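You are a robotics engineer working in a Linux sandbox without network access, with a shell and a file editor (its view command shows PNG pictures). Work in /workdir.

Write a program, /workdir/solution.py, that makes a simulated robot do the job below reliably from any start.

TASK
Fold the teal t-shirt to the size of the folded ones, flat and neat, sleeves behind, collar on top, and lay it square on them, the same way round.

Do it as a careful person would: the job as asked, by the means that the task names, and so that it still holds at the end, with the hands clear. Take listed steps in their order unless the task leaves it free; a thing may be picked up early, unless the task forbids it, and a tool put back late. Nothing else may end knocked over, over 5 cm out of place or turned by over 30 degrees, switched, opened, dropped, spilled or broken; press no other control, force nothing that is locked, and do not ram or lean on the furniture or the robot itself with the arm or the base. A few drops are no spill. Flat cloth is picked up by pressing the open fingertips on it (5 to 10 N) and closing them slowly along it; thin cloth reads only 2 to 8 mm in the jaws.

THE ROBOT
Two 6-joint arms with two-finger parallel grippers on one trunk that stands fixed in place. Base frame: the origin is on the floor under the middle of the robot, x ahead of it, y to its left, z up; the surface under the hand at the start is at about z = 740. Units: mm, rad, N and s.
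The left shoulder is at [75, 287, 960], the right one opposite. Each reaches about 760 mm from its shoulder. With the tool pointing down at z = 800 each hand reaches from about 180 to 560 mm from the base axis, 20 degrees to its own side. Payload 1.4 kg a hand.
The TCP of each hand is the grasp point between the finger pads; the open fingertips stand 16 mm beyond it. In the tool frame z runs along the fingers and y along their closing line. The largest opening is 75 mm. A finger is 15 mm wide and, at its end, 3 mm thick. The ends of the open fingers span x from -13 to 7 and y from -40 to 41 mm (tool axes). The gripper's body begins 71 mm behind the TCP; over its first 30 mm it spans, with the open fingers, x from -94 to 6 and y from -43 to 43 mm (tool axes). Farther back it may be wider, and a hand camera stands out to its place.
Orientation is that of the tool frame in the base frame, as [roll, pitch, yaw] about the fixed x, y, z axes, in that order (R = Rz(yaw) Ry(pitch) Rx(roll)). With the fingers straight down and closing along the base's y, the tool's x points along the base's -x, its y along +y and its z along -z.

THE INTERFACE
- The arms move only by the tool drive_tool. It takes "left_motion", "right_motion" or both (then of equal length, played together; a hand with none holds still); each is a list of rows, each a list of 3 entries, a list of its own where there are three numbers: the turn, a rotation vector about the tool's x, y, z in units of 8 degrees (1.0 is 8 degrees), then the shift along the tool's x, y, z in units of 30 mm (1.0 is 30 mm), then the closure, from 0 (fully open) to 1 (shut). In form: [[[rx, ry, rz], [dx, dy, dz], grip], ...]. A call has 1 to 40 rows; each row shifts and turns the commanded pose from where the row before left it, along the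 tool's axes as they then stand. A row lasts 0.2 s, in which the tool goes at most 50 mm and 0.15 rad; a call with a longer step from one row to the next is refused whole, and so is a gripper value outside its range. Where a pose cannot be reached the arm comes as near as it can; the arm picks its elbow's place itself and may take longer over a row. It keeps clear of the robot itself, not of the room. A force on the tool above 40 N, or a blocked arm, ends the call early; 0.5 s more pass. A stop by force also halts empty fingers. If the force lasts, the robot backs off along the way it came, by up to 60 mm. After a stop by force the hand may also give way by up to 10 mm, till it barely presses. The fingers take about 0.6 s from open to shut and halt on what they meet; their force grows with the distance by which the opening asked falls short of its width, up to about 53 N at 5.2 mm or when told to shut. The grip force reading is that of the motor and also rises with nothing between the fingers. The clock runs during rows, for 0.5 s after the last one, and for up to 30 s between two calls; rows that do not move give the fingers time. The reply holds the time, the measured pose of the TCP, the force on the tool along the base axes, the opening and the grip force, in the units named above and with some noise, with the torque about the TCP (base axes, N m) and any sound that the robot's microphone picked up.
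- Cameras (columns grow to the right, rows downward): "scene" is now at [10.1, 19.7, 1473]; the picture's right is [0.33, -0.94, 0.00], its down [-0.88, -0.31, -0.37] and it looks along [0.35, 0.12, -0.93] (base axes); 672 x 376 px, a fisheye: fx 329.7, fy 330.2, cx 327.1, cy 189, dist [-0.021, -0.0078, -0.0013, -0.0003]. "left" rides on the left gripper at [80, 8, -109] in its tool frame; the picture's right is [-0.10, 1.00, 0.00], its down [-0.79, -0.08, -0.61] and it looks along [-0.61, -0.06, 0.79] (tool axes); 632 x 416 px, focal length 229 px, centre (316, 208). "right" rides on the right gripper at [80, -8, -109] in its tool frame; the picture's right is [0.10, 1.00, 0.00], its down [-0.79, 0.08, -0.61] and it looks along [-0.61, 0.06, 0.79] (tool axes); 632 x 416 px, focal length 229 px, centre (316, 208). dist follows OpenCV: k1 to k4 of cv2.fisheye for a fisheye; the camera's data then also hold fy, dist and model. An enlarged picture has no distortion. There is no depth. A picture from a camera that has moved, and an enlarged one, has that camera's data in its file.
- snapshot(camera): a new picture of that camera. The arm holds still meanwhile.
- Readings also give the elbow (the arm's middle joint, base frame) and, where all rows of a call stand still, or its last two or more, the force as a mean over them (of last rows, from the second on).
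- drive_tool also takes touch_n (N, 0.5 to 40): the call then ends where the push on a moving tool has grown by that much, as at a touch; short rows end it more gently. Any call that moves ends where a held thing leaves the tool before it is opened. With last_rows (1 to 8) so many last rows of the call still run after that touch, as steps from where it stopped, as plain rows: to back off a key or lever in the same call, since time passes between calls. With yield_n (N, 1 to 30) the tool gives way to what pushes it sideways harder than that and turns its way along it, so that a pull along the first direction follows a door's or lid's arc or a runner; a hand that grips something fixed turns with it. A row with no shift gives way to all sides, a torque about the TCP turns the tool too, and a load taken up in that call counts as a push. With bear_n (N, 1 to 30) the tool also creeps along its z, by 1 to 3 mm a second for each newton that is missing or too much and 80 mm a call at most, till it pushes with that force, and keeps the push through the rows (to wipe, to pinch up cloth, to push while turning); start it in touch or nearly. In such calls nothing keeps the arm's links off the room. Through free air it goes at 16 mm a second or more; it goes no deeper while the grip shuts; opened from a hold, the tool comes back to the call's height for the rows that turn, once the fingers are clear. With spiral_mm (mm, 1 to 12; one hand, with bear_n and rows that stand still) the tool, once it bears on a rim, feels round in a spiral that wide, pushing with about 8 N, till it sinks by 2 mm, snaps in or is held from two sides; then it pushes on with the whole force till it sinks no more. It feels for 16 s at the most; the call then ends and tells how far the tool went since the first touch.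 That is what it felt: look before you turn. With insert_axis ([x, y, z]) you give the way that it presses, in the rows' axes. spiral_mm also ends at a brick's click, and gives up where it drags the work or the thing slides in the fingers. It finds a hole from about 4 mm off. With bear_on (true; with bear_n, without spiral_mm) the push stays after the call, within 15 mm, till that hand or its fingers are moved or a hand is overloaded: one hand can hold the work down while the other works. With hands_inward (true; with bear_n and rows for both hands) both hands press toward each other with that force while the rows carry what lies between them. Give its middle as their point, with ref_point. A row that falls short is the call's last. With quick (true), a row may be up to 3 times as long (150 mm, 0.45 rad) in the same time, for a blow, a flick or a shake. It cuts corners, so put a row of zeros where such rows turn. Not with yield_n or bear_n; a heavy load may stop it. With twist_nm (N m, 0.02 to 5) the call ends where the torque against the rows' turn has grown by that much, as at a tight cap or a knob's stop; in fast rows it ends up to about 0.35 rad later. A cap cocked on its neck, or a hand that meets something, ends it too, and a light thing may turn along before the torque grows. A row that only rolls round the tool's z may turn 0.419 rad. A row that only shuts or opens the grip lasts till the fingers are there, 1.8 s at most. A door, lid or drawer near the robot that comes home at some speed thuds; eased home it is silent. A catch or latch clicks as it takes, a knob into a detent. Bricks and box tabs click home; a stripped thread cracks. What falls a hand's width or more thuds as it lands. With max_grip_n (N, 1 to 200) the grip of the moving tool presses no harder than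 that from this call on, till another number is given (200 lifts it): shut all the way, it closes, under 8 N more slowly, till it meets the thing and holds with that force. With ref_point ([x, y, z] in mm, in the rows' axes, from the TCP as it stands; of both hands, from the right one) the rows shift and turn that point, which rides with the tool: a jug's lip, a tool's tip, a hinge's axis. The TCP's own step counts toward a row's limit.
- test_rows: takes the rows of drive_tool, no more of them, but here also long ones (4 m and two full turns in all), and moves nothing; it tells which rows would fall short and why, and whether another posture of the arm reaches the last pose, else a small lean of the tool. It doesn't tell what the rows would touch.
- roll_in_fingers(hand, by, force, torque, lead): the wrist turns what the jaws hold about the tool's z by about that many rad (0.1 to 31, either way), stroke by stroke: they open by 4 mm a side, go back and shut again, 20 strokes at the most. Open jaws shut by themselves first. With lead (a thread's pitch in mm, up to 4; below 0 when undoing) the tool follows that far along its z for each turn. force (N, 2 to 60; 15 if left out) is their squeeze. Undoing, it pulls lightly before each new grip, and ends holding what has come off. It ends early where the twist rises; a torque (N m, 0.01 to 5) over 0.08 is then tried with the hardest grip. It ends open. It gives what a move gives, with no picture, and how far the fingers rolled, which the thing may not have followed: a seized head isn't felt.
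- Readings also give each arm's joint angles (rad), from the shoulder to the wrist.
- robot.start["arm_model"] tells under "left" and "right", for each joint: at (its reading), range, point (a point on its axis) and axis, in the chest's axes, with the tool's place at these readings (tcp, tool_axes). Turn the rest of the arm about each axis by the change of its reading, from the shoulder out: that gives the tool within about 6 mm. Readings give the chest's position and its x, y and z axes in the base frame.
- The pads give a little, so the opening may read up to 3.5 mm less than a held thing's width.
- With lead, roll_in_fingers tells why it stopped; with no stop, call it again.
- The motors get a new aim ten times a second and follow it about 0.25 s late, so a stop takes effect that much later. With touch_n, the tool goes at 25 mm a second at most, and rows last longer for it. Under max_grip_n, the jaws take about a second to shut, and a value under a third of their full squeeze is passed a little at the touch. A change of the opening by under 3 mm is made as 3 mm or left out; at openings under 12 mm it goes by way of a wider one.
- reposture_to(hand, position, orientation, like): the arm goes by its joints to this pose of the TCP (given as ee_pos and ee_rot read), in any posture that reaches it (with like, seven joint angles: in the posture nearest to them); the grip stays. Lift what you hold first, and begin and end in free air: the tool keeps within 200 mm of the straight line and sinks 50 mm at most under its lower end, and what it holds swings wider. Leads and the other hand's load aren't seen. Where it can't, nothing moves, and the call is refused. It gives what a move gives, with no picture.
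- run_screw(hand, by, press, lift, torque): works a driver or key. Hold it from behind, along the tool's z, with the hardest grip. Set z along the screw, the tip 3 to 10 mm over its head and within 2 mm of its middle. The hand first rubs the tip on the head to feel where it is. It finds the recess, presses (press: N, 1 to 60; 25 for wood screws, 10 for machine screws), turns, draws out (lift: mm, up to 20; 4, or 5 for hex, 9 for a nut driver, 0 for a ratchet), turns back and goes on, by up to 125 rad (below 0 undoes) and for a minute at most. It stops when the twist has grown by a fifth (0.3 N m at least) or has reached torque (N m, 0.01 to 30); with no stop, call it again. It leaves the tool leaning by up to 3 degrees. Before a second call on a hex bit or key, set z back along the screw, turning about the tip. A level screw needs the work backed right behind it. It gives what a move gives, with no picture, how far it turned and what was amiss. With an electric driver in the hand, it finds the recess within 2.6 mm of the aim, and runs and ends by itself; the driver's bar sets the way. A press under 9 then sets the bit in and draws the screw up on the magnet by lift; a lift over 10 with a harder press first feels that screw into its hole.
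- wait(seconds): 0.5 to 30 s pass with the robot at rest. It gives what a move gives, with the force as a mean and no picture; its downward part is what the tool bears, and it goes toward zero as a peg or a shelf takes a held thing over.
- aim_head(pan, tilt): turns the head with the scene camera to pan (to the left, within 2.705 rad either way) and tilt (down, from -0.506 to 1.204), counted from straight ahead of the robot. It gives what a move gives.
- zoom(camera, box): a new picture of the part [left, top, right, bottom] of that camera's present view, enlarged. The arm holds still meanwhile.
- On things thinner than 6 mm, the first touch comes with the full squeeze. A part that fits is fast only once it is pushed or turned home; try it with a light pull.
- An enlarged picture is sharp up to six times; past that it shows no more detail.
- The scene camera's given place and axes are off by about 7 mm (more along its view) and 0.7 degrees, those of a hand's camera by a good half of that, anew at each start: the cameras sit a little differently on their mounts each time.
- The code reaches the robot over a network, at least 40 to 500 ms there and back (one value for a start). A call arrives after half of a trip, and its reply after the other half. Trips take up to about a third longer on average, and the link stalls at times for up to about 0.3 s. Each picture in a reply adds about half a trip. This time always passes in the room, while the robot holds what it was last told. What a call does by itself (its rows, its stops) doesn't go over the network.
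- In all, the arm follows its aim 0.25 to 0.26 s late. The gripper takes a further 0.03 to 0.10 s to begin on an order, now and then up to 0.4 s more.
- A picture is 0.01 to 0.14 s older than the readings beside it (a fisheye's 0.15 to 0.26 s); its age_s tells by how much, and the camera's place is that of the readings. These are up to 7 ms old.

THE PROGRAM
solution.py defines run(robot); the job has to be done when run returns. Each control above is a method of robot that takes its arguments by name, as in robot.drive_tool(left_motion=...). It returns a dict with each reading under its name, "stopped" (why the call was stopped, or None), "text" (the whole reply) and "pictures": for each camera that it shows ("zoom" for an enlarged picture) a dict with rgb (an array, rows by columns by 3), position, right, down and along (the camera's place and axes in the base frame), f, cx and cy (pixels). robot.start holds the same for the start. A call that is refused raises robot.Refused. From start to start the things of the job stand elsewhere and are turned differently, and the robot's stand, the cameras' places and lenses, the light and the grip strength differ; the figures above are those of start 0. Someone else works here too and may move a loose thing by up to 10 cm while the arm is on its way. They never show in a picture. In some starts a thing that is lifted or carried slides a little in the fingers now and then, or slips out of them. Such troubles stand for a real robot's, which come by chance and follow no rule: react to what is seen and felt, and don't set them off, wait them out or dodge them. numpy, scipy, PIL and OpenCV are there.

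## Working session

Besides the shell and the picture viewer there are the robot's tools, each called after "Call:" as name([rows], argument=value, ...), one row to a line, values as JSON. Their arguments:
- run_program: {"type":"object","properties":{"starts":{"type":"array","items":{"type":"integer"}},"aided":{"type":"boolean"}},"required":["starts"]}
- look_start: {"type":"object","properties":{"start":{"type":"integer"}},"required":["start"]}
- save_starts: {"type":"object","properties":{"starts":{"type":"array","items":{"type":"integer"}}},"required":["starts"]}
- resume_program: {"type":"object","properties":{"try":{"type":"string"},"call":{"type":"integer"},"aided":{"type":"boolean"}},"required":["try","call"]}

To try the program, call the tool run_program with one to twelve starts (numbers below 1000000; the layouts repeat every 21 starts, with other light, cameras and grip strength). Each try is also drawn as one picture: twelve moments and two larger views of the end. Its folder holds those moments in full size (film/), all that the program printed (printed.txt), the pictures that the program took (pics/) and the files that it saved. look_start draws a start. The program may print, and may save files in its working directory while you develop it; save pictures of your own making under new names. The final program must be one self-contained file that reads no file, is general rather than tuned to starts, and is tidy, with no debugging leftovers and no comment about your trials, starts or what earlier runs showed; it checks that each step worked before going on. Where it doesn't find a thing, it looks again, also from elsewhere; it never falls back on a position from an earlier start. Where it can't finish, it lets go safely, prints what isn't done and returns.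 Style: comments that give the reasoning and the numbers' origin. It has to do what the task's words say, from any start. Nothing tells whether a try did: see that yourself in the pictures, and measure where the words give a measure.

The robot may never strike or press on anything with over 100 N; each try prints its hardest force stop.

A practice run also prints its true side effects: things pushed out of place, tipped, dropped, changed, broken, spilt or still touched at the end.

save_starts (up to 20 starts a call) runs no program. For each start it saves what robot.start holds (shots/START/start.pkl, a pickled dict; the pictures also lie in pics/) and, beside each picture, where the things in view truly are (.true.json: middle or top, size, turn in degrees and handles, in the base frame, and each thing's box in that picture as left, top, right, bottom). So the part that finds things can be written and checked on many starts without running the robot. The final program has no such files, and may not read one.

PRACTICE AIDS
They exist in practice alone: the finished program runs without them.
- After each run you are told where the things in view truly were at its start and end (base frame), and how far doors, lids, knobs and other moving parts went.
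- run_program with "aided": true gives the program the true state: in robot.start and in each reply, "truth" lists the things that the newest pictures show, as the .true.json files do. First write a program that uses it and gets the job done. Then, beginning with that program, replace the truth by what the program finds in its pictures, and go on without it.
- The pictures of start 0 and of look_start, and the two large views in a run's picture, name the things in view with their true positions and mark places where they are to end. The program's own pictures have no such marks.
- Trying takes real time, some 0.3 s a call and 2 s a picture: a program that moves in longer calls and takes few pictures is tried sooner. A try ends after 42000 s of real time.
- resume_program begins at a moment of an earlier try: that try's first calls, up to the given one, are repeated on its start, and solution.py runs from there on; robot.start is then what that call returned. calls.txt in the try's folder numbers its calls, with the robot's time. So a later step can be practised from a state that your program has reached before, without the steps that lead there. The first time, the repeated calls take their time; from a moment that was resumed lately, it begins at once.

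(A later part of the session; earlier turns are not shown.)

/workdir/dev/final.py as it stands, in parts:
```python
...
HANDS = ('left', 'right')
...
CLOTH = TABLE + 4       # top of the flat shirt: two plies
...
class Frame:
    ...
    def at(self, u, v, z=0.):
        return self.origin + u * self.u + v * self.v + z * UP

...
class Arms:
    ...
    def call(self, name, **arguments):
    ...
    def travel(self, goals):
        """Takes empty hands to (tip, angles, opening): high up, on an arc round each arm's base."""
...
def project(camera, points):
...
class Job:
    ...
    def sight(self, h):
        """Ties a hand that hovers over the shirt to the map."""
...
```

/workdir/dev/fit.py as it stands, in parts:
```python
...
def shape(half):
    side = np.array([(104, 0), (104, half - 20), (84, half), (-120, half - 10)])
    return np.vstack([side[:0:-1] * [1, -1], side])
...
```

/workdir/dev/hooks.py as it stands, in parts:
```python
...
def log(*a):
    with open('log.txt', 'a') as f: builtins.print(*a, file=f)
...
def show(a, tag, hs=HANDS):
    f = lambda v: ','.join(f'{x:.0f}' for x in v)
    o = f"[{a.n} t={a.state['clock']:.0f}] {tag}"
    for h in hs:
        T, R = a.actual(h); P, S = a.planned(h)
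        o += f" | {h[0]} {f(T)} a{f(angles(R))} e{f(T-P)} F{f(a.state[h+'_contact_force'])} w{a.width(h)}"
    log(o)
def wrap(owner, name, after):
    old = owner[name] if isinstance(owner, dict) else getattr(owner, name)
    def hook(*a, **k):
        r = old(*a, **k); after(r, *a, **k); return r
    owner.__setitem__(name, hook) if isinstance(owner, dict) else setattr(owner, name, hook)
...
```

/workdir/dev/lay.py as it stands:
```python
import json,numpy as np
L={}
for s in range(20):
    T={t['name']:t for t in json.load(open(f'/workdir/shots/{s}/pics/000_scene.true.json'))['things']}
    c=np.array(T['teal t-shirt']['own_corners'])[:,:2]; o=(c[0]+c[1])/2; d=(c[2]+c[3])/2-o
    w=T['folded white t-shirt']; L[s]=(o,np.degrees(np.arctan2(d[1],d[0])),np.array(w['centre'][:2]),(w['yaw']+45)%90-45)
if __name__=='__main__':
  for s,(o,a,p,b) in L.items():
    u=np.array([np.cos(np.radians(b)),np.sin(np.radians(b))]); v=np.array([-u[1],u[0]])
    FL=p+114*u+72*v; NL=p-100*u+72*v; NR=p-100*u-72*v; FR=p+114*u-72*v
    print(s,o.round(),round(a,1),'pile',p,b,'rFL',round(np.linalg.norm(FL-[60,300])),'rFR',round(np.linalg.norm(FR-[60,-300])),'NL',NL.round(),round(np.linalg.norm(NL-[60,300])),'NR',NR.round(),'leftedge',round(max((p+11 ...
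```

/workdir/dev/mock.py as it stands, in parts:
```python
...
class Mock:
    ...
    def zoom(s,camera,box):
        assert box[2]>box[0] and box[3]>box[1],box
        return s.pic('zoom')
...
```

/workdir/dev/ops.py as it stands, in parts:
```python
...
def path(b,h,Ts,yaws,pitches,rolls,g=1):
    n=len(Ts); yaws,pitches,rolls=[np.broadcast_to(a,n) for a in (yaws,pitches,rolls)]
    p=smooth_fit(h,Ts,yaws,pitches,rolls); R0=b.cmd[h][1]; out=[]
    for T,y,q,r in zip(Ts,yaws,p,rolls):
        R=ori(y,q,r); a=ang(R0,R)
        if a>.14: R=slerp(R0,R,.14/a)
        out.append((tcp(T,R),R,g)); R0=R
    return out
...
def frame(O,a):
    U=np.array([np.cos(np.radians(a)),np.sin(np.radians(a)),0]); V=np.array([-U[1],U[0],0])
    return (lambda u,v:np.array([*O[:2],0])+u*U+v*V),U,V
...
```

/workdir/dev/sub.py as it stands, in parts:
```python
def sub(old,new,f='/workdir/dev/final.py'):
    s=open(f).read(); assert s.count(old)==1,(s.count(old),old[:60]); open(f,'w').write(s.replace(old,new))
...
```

View /workdir/pics/sheet.png

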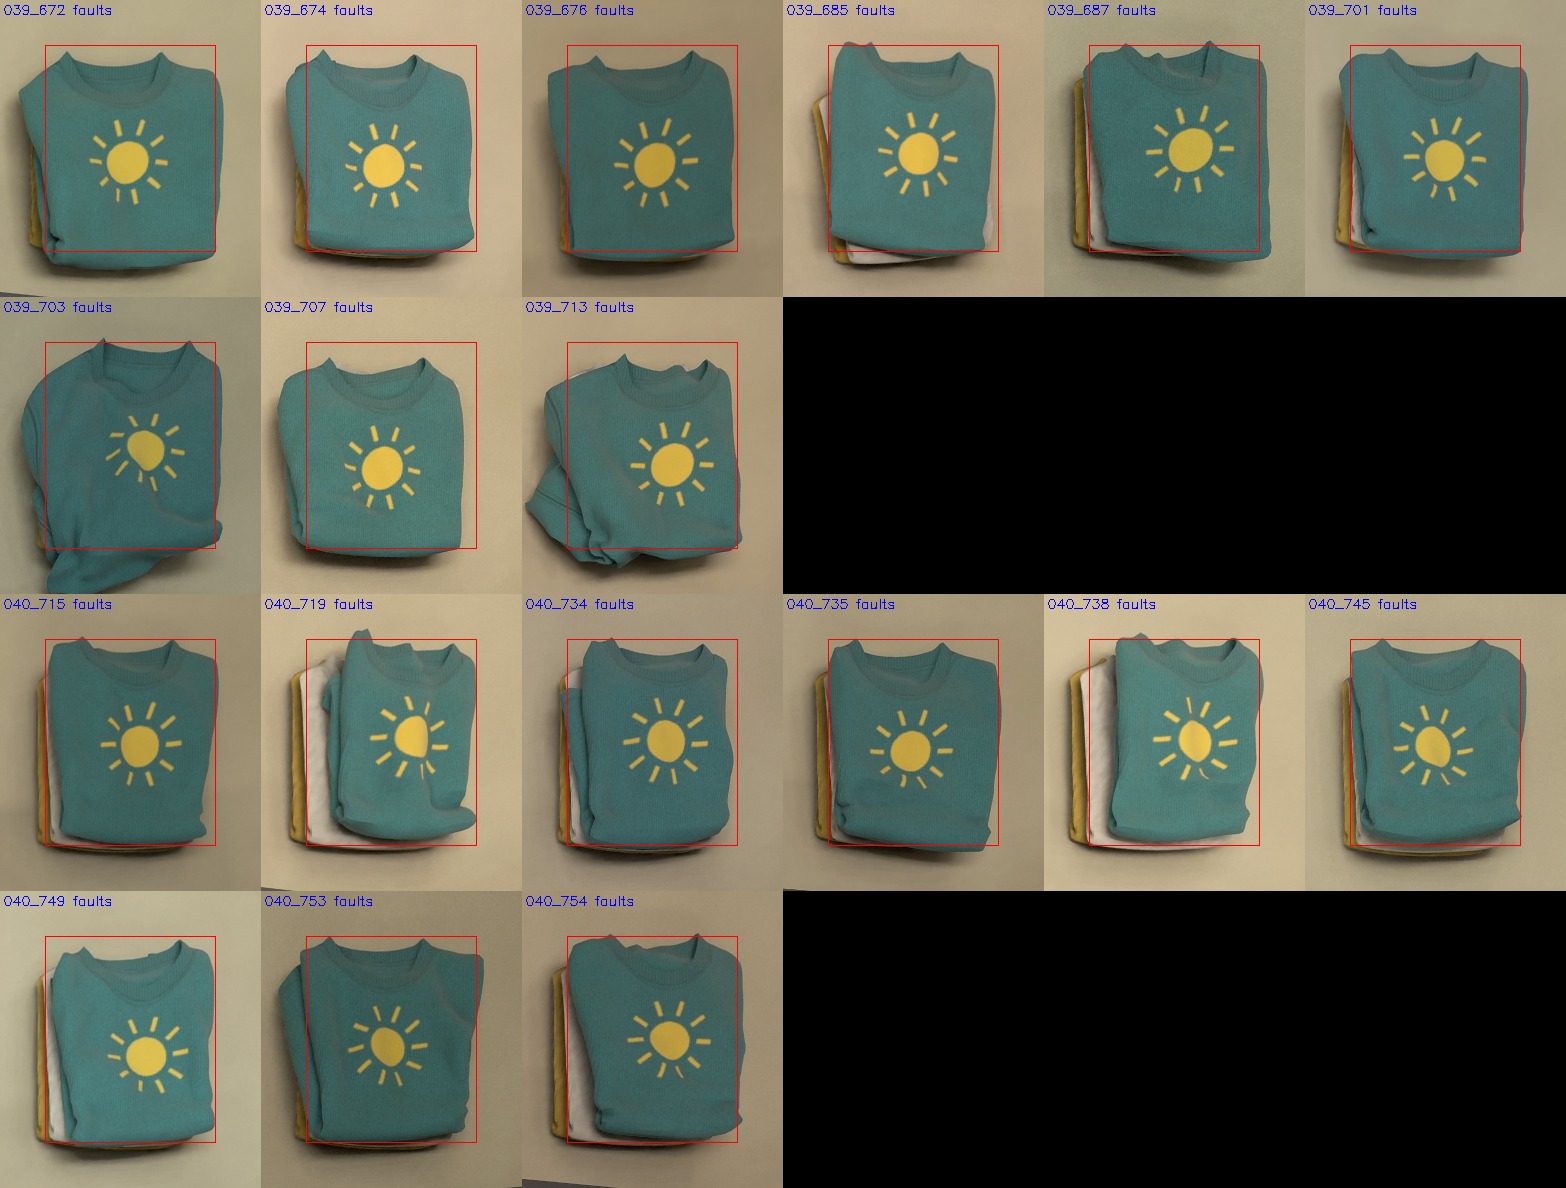

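```bash
cd /workdir && python3 - <<'E'
import glob,re,cv2,numpy as np
ims=[]
for d in sorted(glob.glob('runs/042_*')):
    fs=sorted(glob.glob(d+'/pics/*zoom.png')); names=re.findall(r'PIC (\S+)',open(d+'/log.txt').read())
    for f,n in zip(fs,names):
        if n=='on_hold':
            im=cv2.imread(f); im=cv2.resize(im,(330,270)); im=(255*(im/255.)**.7).astype(np.uint8); cv2.putText(im,d[-3:],(3,14),0,.5,(0,0,255),1); ims.append(im)
while len(ims)%6: ims.append(ims[0]*0)
cv2.imwrite('pics/sheet.png',np.vstack([np.hstack(ims[i:i+6]) for i in range(0,len(ims),6)]))
E
grep -n "" runs/042_start762/log.txt | sed -n 28,125p | cut -c1-190
```

```text
28:[24 t=50] swing | l 219,16,765 a3,-11,-23 e1,1,-4 F0,-0,-1 w30.4 | r 514,88,766 a-1,16,20 e-2,-1,-1 F-3,-3,0 w30.1
29:[25 t=50] swing | l 221,14,823 a3,-7,-28 e3,-2,-2 F0,0,-1 w30.4 | r 519,92,819 a-1,19,21 e3,3,-5 F4,2,0 w30.1
30:[26 t=56] travel | l 288,438,876 a1,-0,-1 e-2,-2,-4 F2,1,-0 w30.4 | r 271,-617,876 a-31,-0,1 e1,3,-4 F2,-3,-0 w30.1
31:PIC roll_over
32:  frame 1 [203.3 -48.6   0. ] 3.2 164.3 v [-64. 165.] [-66. 164.] [-71. 167.]
33:[28 t=61] travel | l 247,-99,805 a3,-0,5 e-4,4,4 F-1,0,1 w40.3
34:   reg [-9.6 -9.9  6.5] [ 0.   0.3 -2.2]
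35:[30 t=62] pinch | l 253,-98,762 a3,-5,5 e1,5,2 F-1,2,2 w40.3
36:[31 t=63] settle | l 252,-105,760 a4,-6,4 e1,2,0 F0,0,1 w40.3
37:[32 t=64] settle | l 252,-104,760 a4,-6,4 e1,1,0 F0,-0,-1 w40.3
38:[33 t=66] pinch* | l 249,-104,751 a4,-7,4 e-1,0,6 F3,-3,10 w40.2
39:[34 t=75] pinch* | l 243,-100,751 a3,-9,5 e-6,4,7 F4,-3,10 w2.5
40:[34 t=75] PINCH | l 243,-100,746 a3,-9,5 e-6,4,7 F4,-3,10 w2.5
41:[35 t=77] hold_right_edge | l 245,-99,751 a-2,-14,-37 e-5,5,-2 F2,-1,0 w2.5
42:[36 t=82] travel | r 558,-90,800 a4,14,6 e-0,2,-1 F-5,-1,0 w40.1
43:   reg [-3.3 -9.4  5.3] [ 1.   0.5 -2.9]
44:[38 t=83] pinch | r 554,-92,759 a3,14,5 e-2,-0,-1 F-0,0,1 w40.1
45:[39 t=84] settle | r 556,-92,756 a3,15,4 e-2,-0,-4 F6,2,-1 w40.1
46:[40 t=86] pinch* | r 565,-89,749 a3,16,4 e1,2,6 F-6,-3,9 w40.1
47:[41 t=94] pinch* | r 567,-82,750 a4,17,6 e4,8,8 F-6,-1,10 w4.7
48:[41 t=94] PINCH | r 567,-82,746 a4,17,6 e4,8,8 F-6,-1,10 w4.7
49:[42 t=97] swing | l 241,-234,811 a1,5,-38 e1,-0,2 F-2,4,0 w2.5 | r 557,-254,805 a-5,7,10 e1,-1,-4 F5,-0,0 w4.4
50:[43 t=98] settle | l 240,-233,809 a2,4,-37 e0,0,2 F-2,4,0 w2.5
51:[44 t=103] swing | l 252,9,787 a3,-2,-30 e-1,2,-4 F1,-1,-1 w2.5 | r 568,25,790 a-8,19,23 e-3,-2,-1 F-5,-2,0 w4.4
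52:[45 t=103] settle | l 252,8,790 a2,-2,-31 e-1,4,-4 F-0,-0,-1 w2.5 | r 570,27,789 a-9,19,24 e-3,-1,-3 F-4,-4,-0 w4.4
53:[46 t=104] swing | l 253,7,792 a2,-2,-31 e-0,2,-3 F-1,1,-0 w30.5 | r 571,27,785 a-9,20,24 e-3,-1,-7 F7,3,-0 w30.4
54:[47 t=106] swing | l 259,55,782 a1,-4,-30 e2,0,-1 F-2,1,1 w30.5 | r 573,76,779 a-10,24,28 e-3,-2,-0 F-5,-3,1 w30.4
55:[48 t=107] swing | l 258,55,837 a-0,-0,-32 e2,0,-3 F1,-1,-1 w30.5 | r 579,79,834 a-10,27,30 e3,1,-3 F6,4,-1 w30.4
56:[49 t=113] travel | l 290,437,880 a0,-0,-1 e-0,-3,-0 F2,1,-1 w30.5 | r 273,-618,875 a-31,-0,1 e3,2,-5 F3,-2,-0 w30.4
57:  pile [ 352.1 -414.6    0. ] -14.4 [228.7 187.7]
58:PIC see_strip
59:  strip [632.2 -12.2   0. ] 3.3 v [-72.  68.] [-75.  76.] [-77.  76.] [-74.  94.] [-77.  75.] sun [[-124.6   -9. ]]
60:[52 t=115] travel | r 351,-413,822 a-13,-1,1 e-1,1,-0 F-0,1,0 w75.0
61:[53 t=116] slide | r 352,-413,794 a-14,-0,1 e-0,1,-0 F0,0,2 w75.0
62:[54 t=118] slide* | r 354,-414,777 a-14,0,0 e1,1,6 F0,0,5 w75.0
63:[55 t=121] slide* | r 351,-319,777 a-1,-1,-1 e-1,-7,6 F1,-4,11 w74.6
64:[56 t=122] slide | r 357,-315,816 a-2,1,-0 e4,-3,0 F-0,0,-2 w75.0
65:[57 t=125] travel | r 271,-622,884 a-31,0,-1 e1,-2,4 F-2,2,-0 w75.0
66:  pile [ 347.5 -329.4    0. ] -4.7 [226.5 188.3]
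67:  pile [ 347.1 -328.8    0. ] -5.2 [226.6 188.2]
68:PIC see_strip
69:  strip [632.1 -11.5   0. ] 3.4 v [-72.  68.] [-75.  76.] [-77.  76.] [-75.  92.] [-77.  75.] sun [[-124.5   -9.4]]
70:[61 t=131] travel | l 393,25,802 a-86,34,-0 e-1,2,-0 F0,0,2 w68.5 | r 397,-75,806 a-86,-14,-0 e-3,-2,4 F-1,-0,1 w68.0
71:   reg [-5.6  2.8 11.2] [ 0.4 -1.9 -1.9]
72:   reg [ 1.3 -6.7  8.9] [-0.1  0.5 -2.2]
73:[64 t=133] pinch | l 390,33,760 a-87,33,0 e-4,5,-1 F0,1,2 w68.5 | r 399,-77,764 a-87,-14,-1 e-1,-2,3 F0,0,1 w68.0
74:[65 t=133] settle | l 395,28,759 a-87,34,0 e-2,5,-2 F-2,2,1 w68.5
75:[66 t=135] pinch* | l 400,14,754 a-87,36,1 e2,1,8 F-3,3,9 w68.4 | r 403,-67,755 a-87,-17,0 e3,5,9 F-3,-3,10 w67.9
76:[67 t=156] pinch* | l 408,-4,753 a-87,39,2 e10,-10,16 F-0,3,12 w7.7 | r 406,-57,755 a-86,-19,1 e6,14,11 F-0,-2,11 w7.9
77:[67 t=156] PINCH | l 408,-4,747 a-87,39,2 e10,-10,16 F-0,3,12 w7.7
78:[67 t=156] PINCH | r 406,-57,747 a-86,-19,1 e6,14,11 F-0,-2,11 w7.9
79:[68 t=157] lay | l 399,11,787 a-87,37,5 e-1,-4,5 F2,-3,-1 w7.4 | r 406,-72,786 a-87,-17,5 e-1,5,-0 F2,4,-1 w7.6
80:[69 t=159] lay | l 401,16,914 a-87,55,18 e-4,-5,7 F3,-7,-0 w7.2 | r 409,-74,916 a-86,-36,17 e-1,9,3 F1,7,-1 w7.4
81:[70 t=161] lay | l 401,14,1030 a-87,57,30 e-5,-8,8 F1,-6,-3 w7.1 | r 408,-77,1030 a-87,-38,30 e-3,8,5 F-1,5,-2 w7.4
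82:PIC on_hold
83:[72 t=163] lay | l 420,-54,1032 a-90,57,31 e-7,-7,11 F-1,-3,-2 w7.0 | r 426,-147,1029 a-89,-38,30 e-3,8,5 F-4,6,-1 w7.4
84:[73 t=165] lay | l 448,-137,1030 a-91,57,31 e-5,-6,13 F-3,-2,-2 w7.0 | r 448,-231,1027 a-91,-37,30 e-2,8,4 F-1,7,-1 w7.4
85:[74 t=167] lay | l 467,-209,1031 a-94,57,31 e-5,-6,15 F-4,-0,-1 w7.0 | r 465,-303,1028 a-93,-36,30 e-1,6,3 F-3,6,-1 w7.4
86:[75 t=169] lay | l 487,-291,1024 a-94,60,59 e-10,-5,10 F-4,1,-0 w7.0 | r 483,-384,1026 a-95,-36,29 e-3,7,0 F-3,7,-3 w7.4
87:[76 t=170] settle | l 493,-291,1031 a-95,58,61 e-12,-8,13 F-5,1,-0 w7.0 | r 485,-387,1027 a-95,-36,30 e-4,9,-1 F1,3,-1 w7.4
88:[77 t=171] settle | l 494,-291,1030 a-95,56,61 e-13,-10,15 F-4,0,-1 w7.0
89:PIC on_hold
90:[79 t=173] lay | l 473,-289,946 a-95,58,42 e-5,-7,18 F-5,1,-1 w7.0 | r 462,-384,944 a-96,-37,28 e-3,7,1 F2,3,0 w7.4
91:[80 t=175] lay | l 414,-285,894 a-96,56,25 e-2,-7,11 F4,-8,0 w6.8 | r 408,-378,902 a-96,-37,23 e2,6,1 F3,2,-2 w7.4
92:[81 t=176] lay | l 351,-278,859 a-96,56,17 e-0,-5,10 F2,-8,-1 w6.8 | r 341,-372,864 a-96,-37,14 e0,7,4 F2,3,-2 w7.3
93:[82 t=178] lay | l 287,-273,822 a-96,56,12 e-1,-5,10 F2,-7,-1 w6.7 | r 279,-366,824 a-96,-37,9 e1,7,6 F1,3,0 w7.3
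94:PIC align
95:  HELD [16.6 24.3] -1.3
96:[84 t=180] align | l 271,-293,828 a-96,57,12 e-0,-6,16 F-1,0,2 w6.7 | r 264,-387,823 a-96,-37,10 e2,6,5 F0,6,0 w7.3
97:[85 t=181] settle | l 270,-293,823 a-96,56,12 e-0,-6,17 F-1,1,1 w6.7
98:PIC align
99:  HELD [2.6 9.4] 6.8
100:[87 t=182] align | l 267,-297,822 a-97,57,11 e1,-7,16 F-2,2,1 w6.7 | r 256,-390,823 a-98,-37,9 e2,6,4 F2,3,-1 w7.3
101:[88 t=193] release | l 258,-289,806 a-98,54,10 e-2,0,7 F-1,2,0 w28.4 | r 251,-395,815 a-97,-36,10 e3,-0,2 F0,1,-0 w28.3
102:[89 t=195] release | l 265,-249,881 a-97,54,11 e1,1,2 F0,-1,-1 w28.4 | r 245,-438,889 a-97,-34,10 e0,-2,-3 F-0,-0,-1 w28.3
103:[90 t=201] travel | l 292,443,880 a-1,0,-0 e2,3,-0 F0,0,-1 w28.4 | r 272,-618,880 a-30,-0,0 e2,2,-0 F2,-3,0 w28.3
104:PIC faults
105:Folded to [225. 185.] mm on a pile of [227. 188.] mm; near, right, far and left edge stand out by [  2.  12.  -4. -15.] mm.
106:PIC return_pile
107:[93 t=206] travel | r 334,-180,831 a84,-10,1 e-3,-1,1 F-0,0,1 w75.0
108:[94 t=207] push_pile | r 334,-180,760 a84,-10,1 e-2,-1,2 F0,1,2 w75.0
109:[95 t=210] push_pile* | r 336,-182,744 a84,-10,0 e-0,1,3 F-1,0,1 w75.0
110:[95 t=210] PINCH | r 336,-182,740 a84,-10,0 e-0,1,3 F-1,0,1 w75.0
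111:[96 t=214] push_pile* | r 347,-320,737 a79,-9,0 e-0,5,1 F0,3,1 w74.9
112:[97 t=216] push_pile | r 349,-289,825 a80,-10,-0 e5,1,-1 F0,-0,-1 w75.0
113:[98 t=220] travel | r 271,-623,884 a-29,0,-1 e1,-3,4 F-2,3,0 w75.0
114:  pushed True [  6. -86.   0.] -5.6755629743497655 from [ 347.1 -328.8    0. ]
115:PIC return_pile
116:  returned True [ 332.9 -423.2    0. ] -14 home [ 353.1 -414.8    0. ]
117:Done.
```

View /workdir/pics/sheet.png

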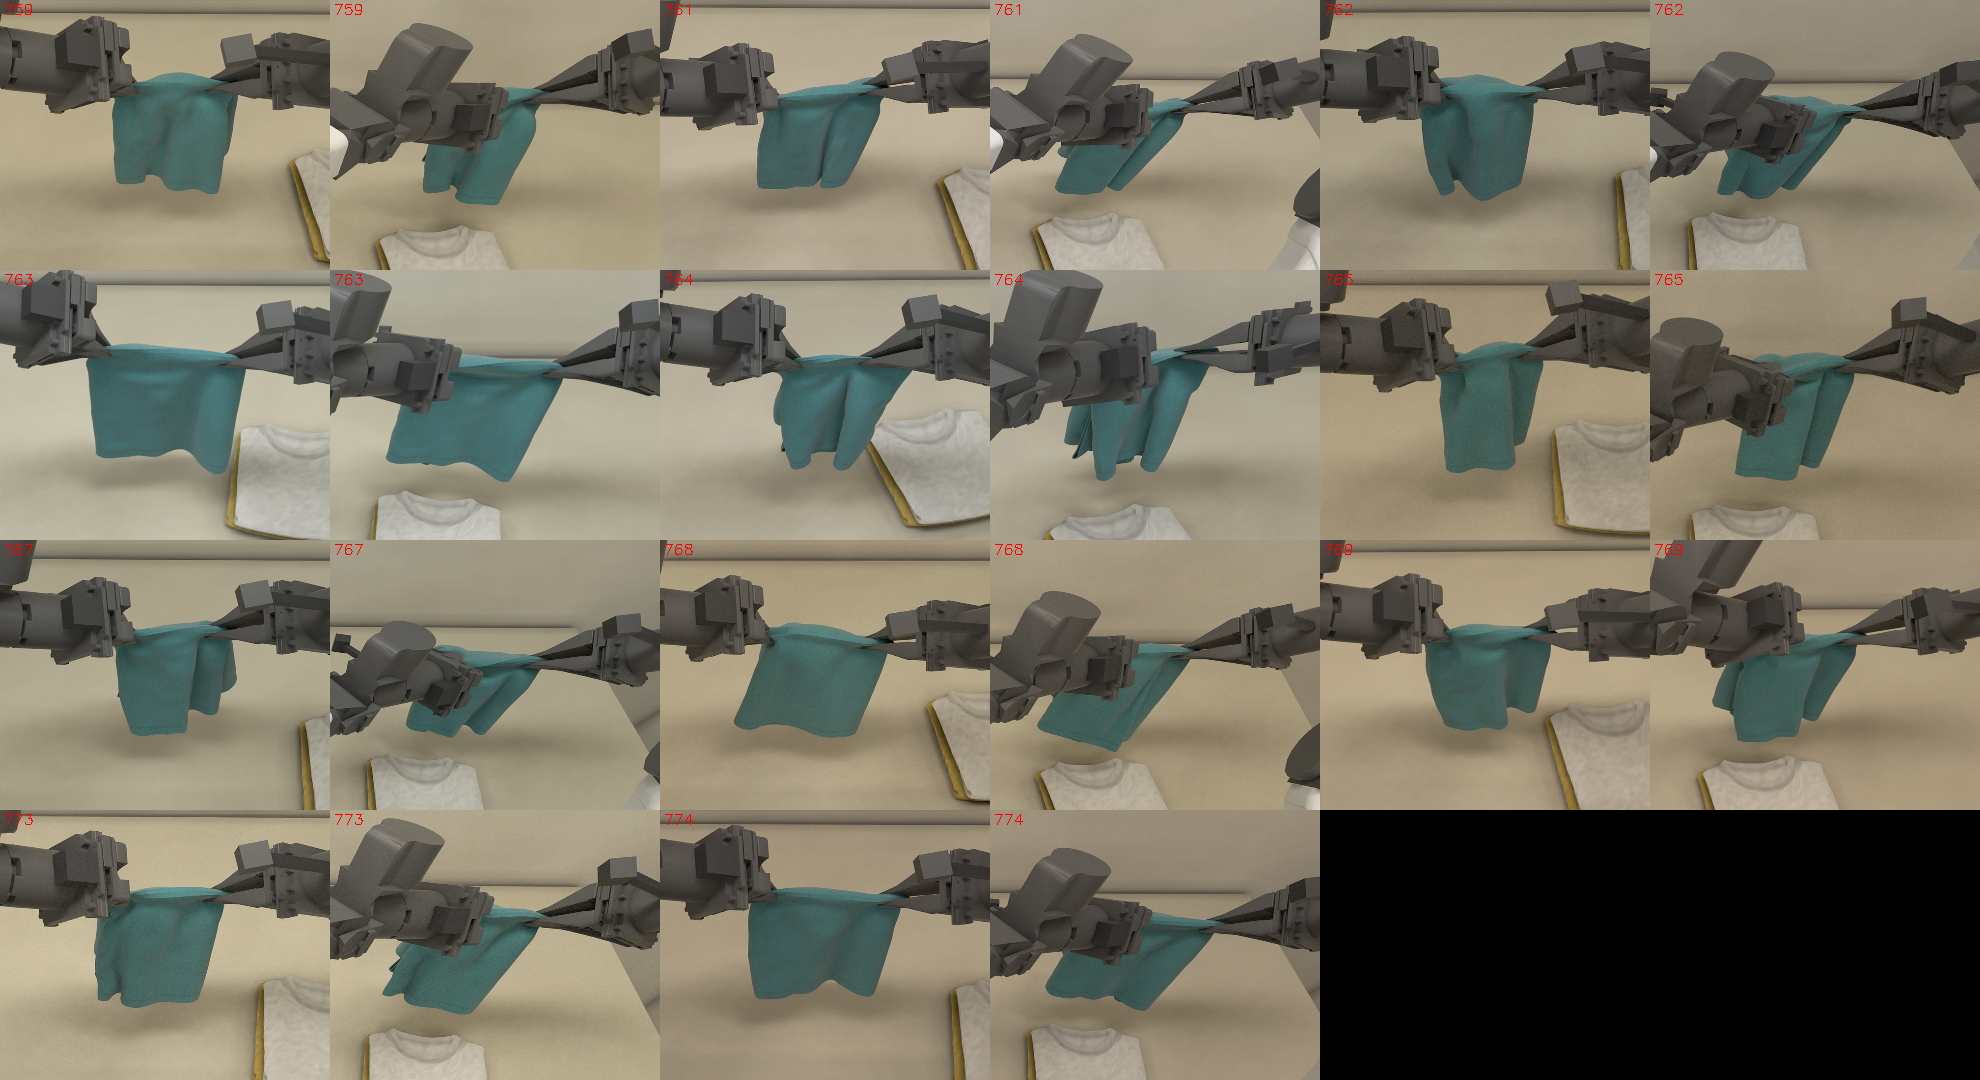

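```bash
cd /workdir && python3 - <<'E'
import glob,re,cv2,numpy as np
ims=[]
for d in sorted(glob.glob('runs/042_*')):
    fs=sorted(glob.glob(d+'/pics/*zoom.png')); names=re.findall(r'PIC (\S+)',open(d+'/log.txt').read())
    ks=[f for f,n in zip(fs,names) if n=='return_pile']
    for f in ks[:1]+ks[-1:]:
            im=cv2.imread(f); im=cv2.resize(im,(330,int(330*im.shape[0]/im.shape[1]))); im=cv2.resize(im,(330,320)); im=(255*(im/255.)**.7).astype(np.uint8); cv2.putText(im,d[-3:],(3,14),0,.5,(0,0,255),1); ims.append(im)
while len(ims)%6: ims.append(ims[0]*0)
cv2.imwrite('pics/sheet.png',np.vstack([np.hstack(ims[i:i+6]) for i in range(0,len(ims),6)]))
E
cat dev/sub.py
```

```text
def sub(old,new,f='/workdir/dev/final.py'):
    s=open(f).read(); assert s.count(old)==1,(s.count(old),old[:60]); open(f,'w').write(s.replace(old,new))
def between(a,b,new,f='/workdir/dev/final.py'):
    s=open(f).read(); assert s.count(a)==1,a; i=s.index(a); k=s.index(b,i); open(f,'w').write(s[:i]+new+s[k:])
```

View /workdir/pics/sheet.png

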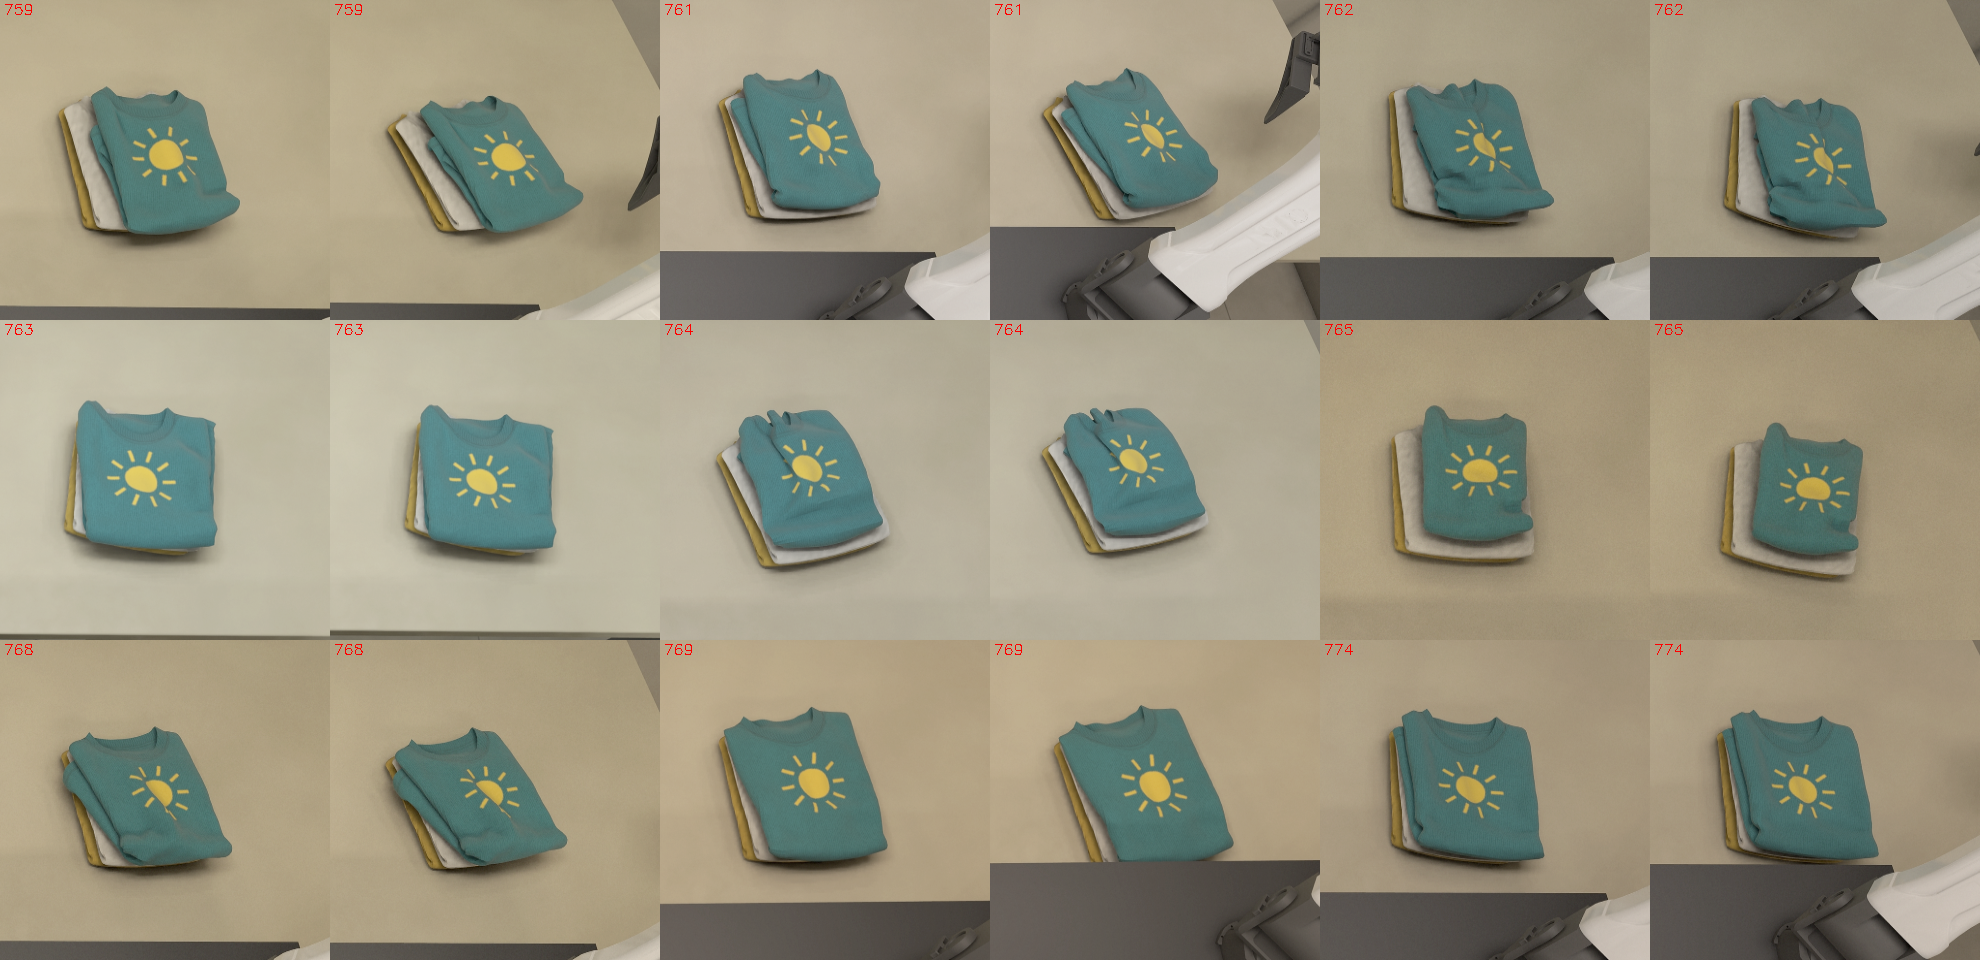

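```bash
cd /workdir && cp dev/final.py dev/final_042.py && python3 - <<'E'
import sys; sys.path.insert(0,'dev')
from sub import sub
sub("{'left': 32, 'right': 20}[h]","{'left': 28, 'right': 15}[h]")
sub("At the hem it is 12 mm farther","At the hem it is 13 mm farther")
sub("short = {'left': 42, 'right': 15}[h]","short = {'left': 24, 'right': -10}[h]")
sub("""        arms.travel({h: (np.array([*point[:2], z + 40]), (yaw, 0, 0), 75)})
""","""        arms.travel({h: (np.array([*point[:2], z + 45]), (yaw, 0, 0), 75)})
        if z == CLOTH:  # a finger beside the cloth, or a tilted hand, would leave it behind
            self.sight(h)
""")
sub("point = frame.at(238 + 180 * lead[0], (self.half_width - 31) * lead[1])","point = frame.at(238 + 180 * lead[0], (self.half_width - 55) * lead[1])")
E
cat >> dev/hooks.py <<'E'
def on_settle(r, a, paths, *_, **k):
    f = inspect.currentframe(); names = []
    while f: names.append((f.f_code.co_name, f)); f = f.f_back
    d = dict(names)
    if 'swing' not in d: return
    j = d['swing'].f_locals['self']
    uv = project(j.scene, [(x, y, 745) for x in (190, 780) for y in (-360, 440)])
    a.call('zoom', camera='scene', box=[int(k) for k in (*np.maximum(uv.min(0), 0), *np.minimum(uv.max(0), [671, 375]))])
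    show(a, 'SWING', HANDS)
    if 'roll_over' in d and 'tolerance' not in k:
        for h in HANDS: a.call('snapshot', camera=h)
wrap(Arms, 'settle', on_settle)
E
cat dev/final.py dev/hooks.py > solution.py && python3 dev/mock.py runs/038_start691 | tail -5; python3 dev/lay.py
```

```text
Beginning a step anew: the shirt isn't where it was seen.
Beginning a step anew: the shirt isn't where it was seen.
Not done: fold in the first side, fold under the second side, bring the pile within reach, fold the shirt in half onto the pile (the shirt doesn't lie as this step needs it).
calls 47 clock 68.50000000000001 /tmp/mock/900_start691/log.txt
0 [190. -12.] 3.0 pile [ 336. -409.] 17.0 rFL 708 rFR 431 NL [ 219. -369.] 688 NR [ 261. -507.] leftedge -285
1 [190.  38.] 3.0 pile [ 289. -291.] -3.0 rFL 629 rFR 346 NL [ 193. -214.] 531 NR [ 185. -358.] leftedge -190
2 [190. -12.] 3.0 pile [ 340. -376.] -18.0 rFL 763 rFR 408 NL [ 267. -277.] 613 NR [ 223. -414.] leftedge -250
3 [216. -22.] 2.9 pile [ 410. -454.] 14.0 rFL 792 rFR 517 NL [ 296. -408.] 746 NR [ 330. -548.] leftedge -334
4 [272.  90.] 6.8 pile [ 415. -307.] -3.0 rFL 718 rFR 473 NL [ 319. -230.] 590 NR [ 311. -374.] leftedge -206
5 [190. -62.] 3.0 pile [ 306. -453.] 15.0 rFL 736 rFR 422 NL [ 191. -409.] 721 NR [ 228. -548.] leftedge -332
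6 [190. -12.] 3.0 pile [ 353. -408.] -15.0 rFL 790 rFR 437 NL [ 275. -313.] 649 NR [ 238. -452.] leftedge -287
7 [296. 120.] 3.1 pile [ 458. -290.] -13.0 rFL 757 rFR 500 NL [ 377. -197.] 590 NR [ 344. -338.] leftedge -172
8 [290.  38.] 3.1 pile [ 478. -333.] 18.0 rFL 731 rFR 553 NL [ 361. -295.] 667 NR [ 405. -432.] leftedge -207
9 [290.  38.] 3.1 pile [ 481. -329.] -13.0 rFL 801 rFR 531 NL [ 400. -236.] 635 NR [ 367. -377.] leftedge -211
10 [276.  94.] 8.0 pile [ 467. -352.] 2.0 rFL 775 rFR 537 NL [ 365. -284.] 658 NR [ 370. -427.] leftedge -253
11 [220.  52.] -0.8 pile [ 337. -369.] -8.0 rFL 732 rFR 411 NL [ 248. -284.] 613 NR [ 228. -426.] leftedge -259
12 [190.  38.] 3.0 pile [ 409. -367.] 9.0 rFL 733 rFR 488 NL [ 299. -312.] 657 NR [ 321. -454.] leftedge -255
13 [190.  88.] 3.0 pile [ 276. -231.] 2.0 rFL 561 rFR 332 NL [ 174. -163.] 476 NR [ 179. -306.] leftedge -132
14 [180.  50.] 0.8 pile [ 304. -371.] -12.0 rFL 726 rFR 378 NL [ 221. -280.] 602 NR [ 191. -421.] leftedge -254
15 [234. -61.] 2.5 pile [ 362. -482.] 13.0 rFL 793 rFR 485 NL [ 248. -434.] 758 NR [ 281. -575.] leftedge -364
16 [240. -12.] 3.0 pile [ 381. -400.] 5.0 rFL 752 rFR 470 NL [ 275. -337.] 672 NR [ 288. -480.] leftedge -295
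17 [240.  88.] 3.0 pile [ 372. -275.] -9.0 rFL 680 rFR 418 NL [ 284. -188.] 537 NR [ 262. -330.] leftedge -163
18 [190. -12.] 3.0 pile [ 287. -370.] -4.0 rFL 698 rFR 368 NL [ 192. -291.] 606 NR [ 182. -435.] leftedge -267
19 [186. -69.] 4.6 pile [ 324. -491.] 11.0 rFL 787 rFR 458 NL [ 212. -439.] 755 NR [ 240. -581.] leftedge -376
```

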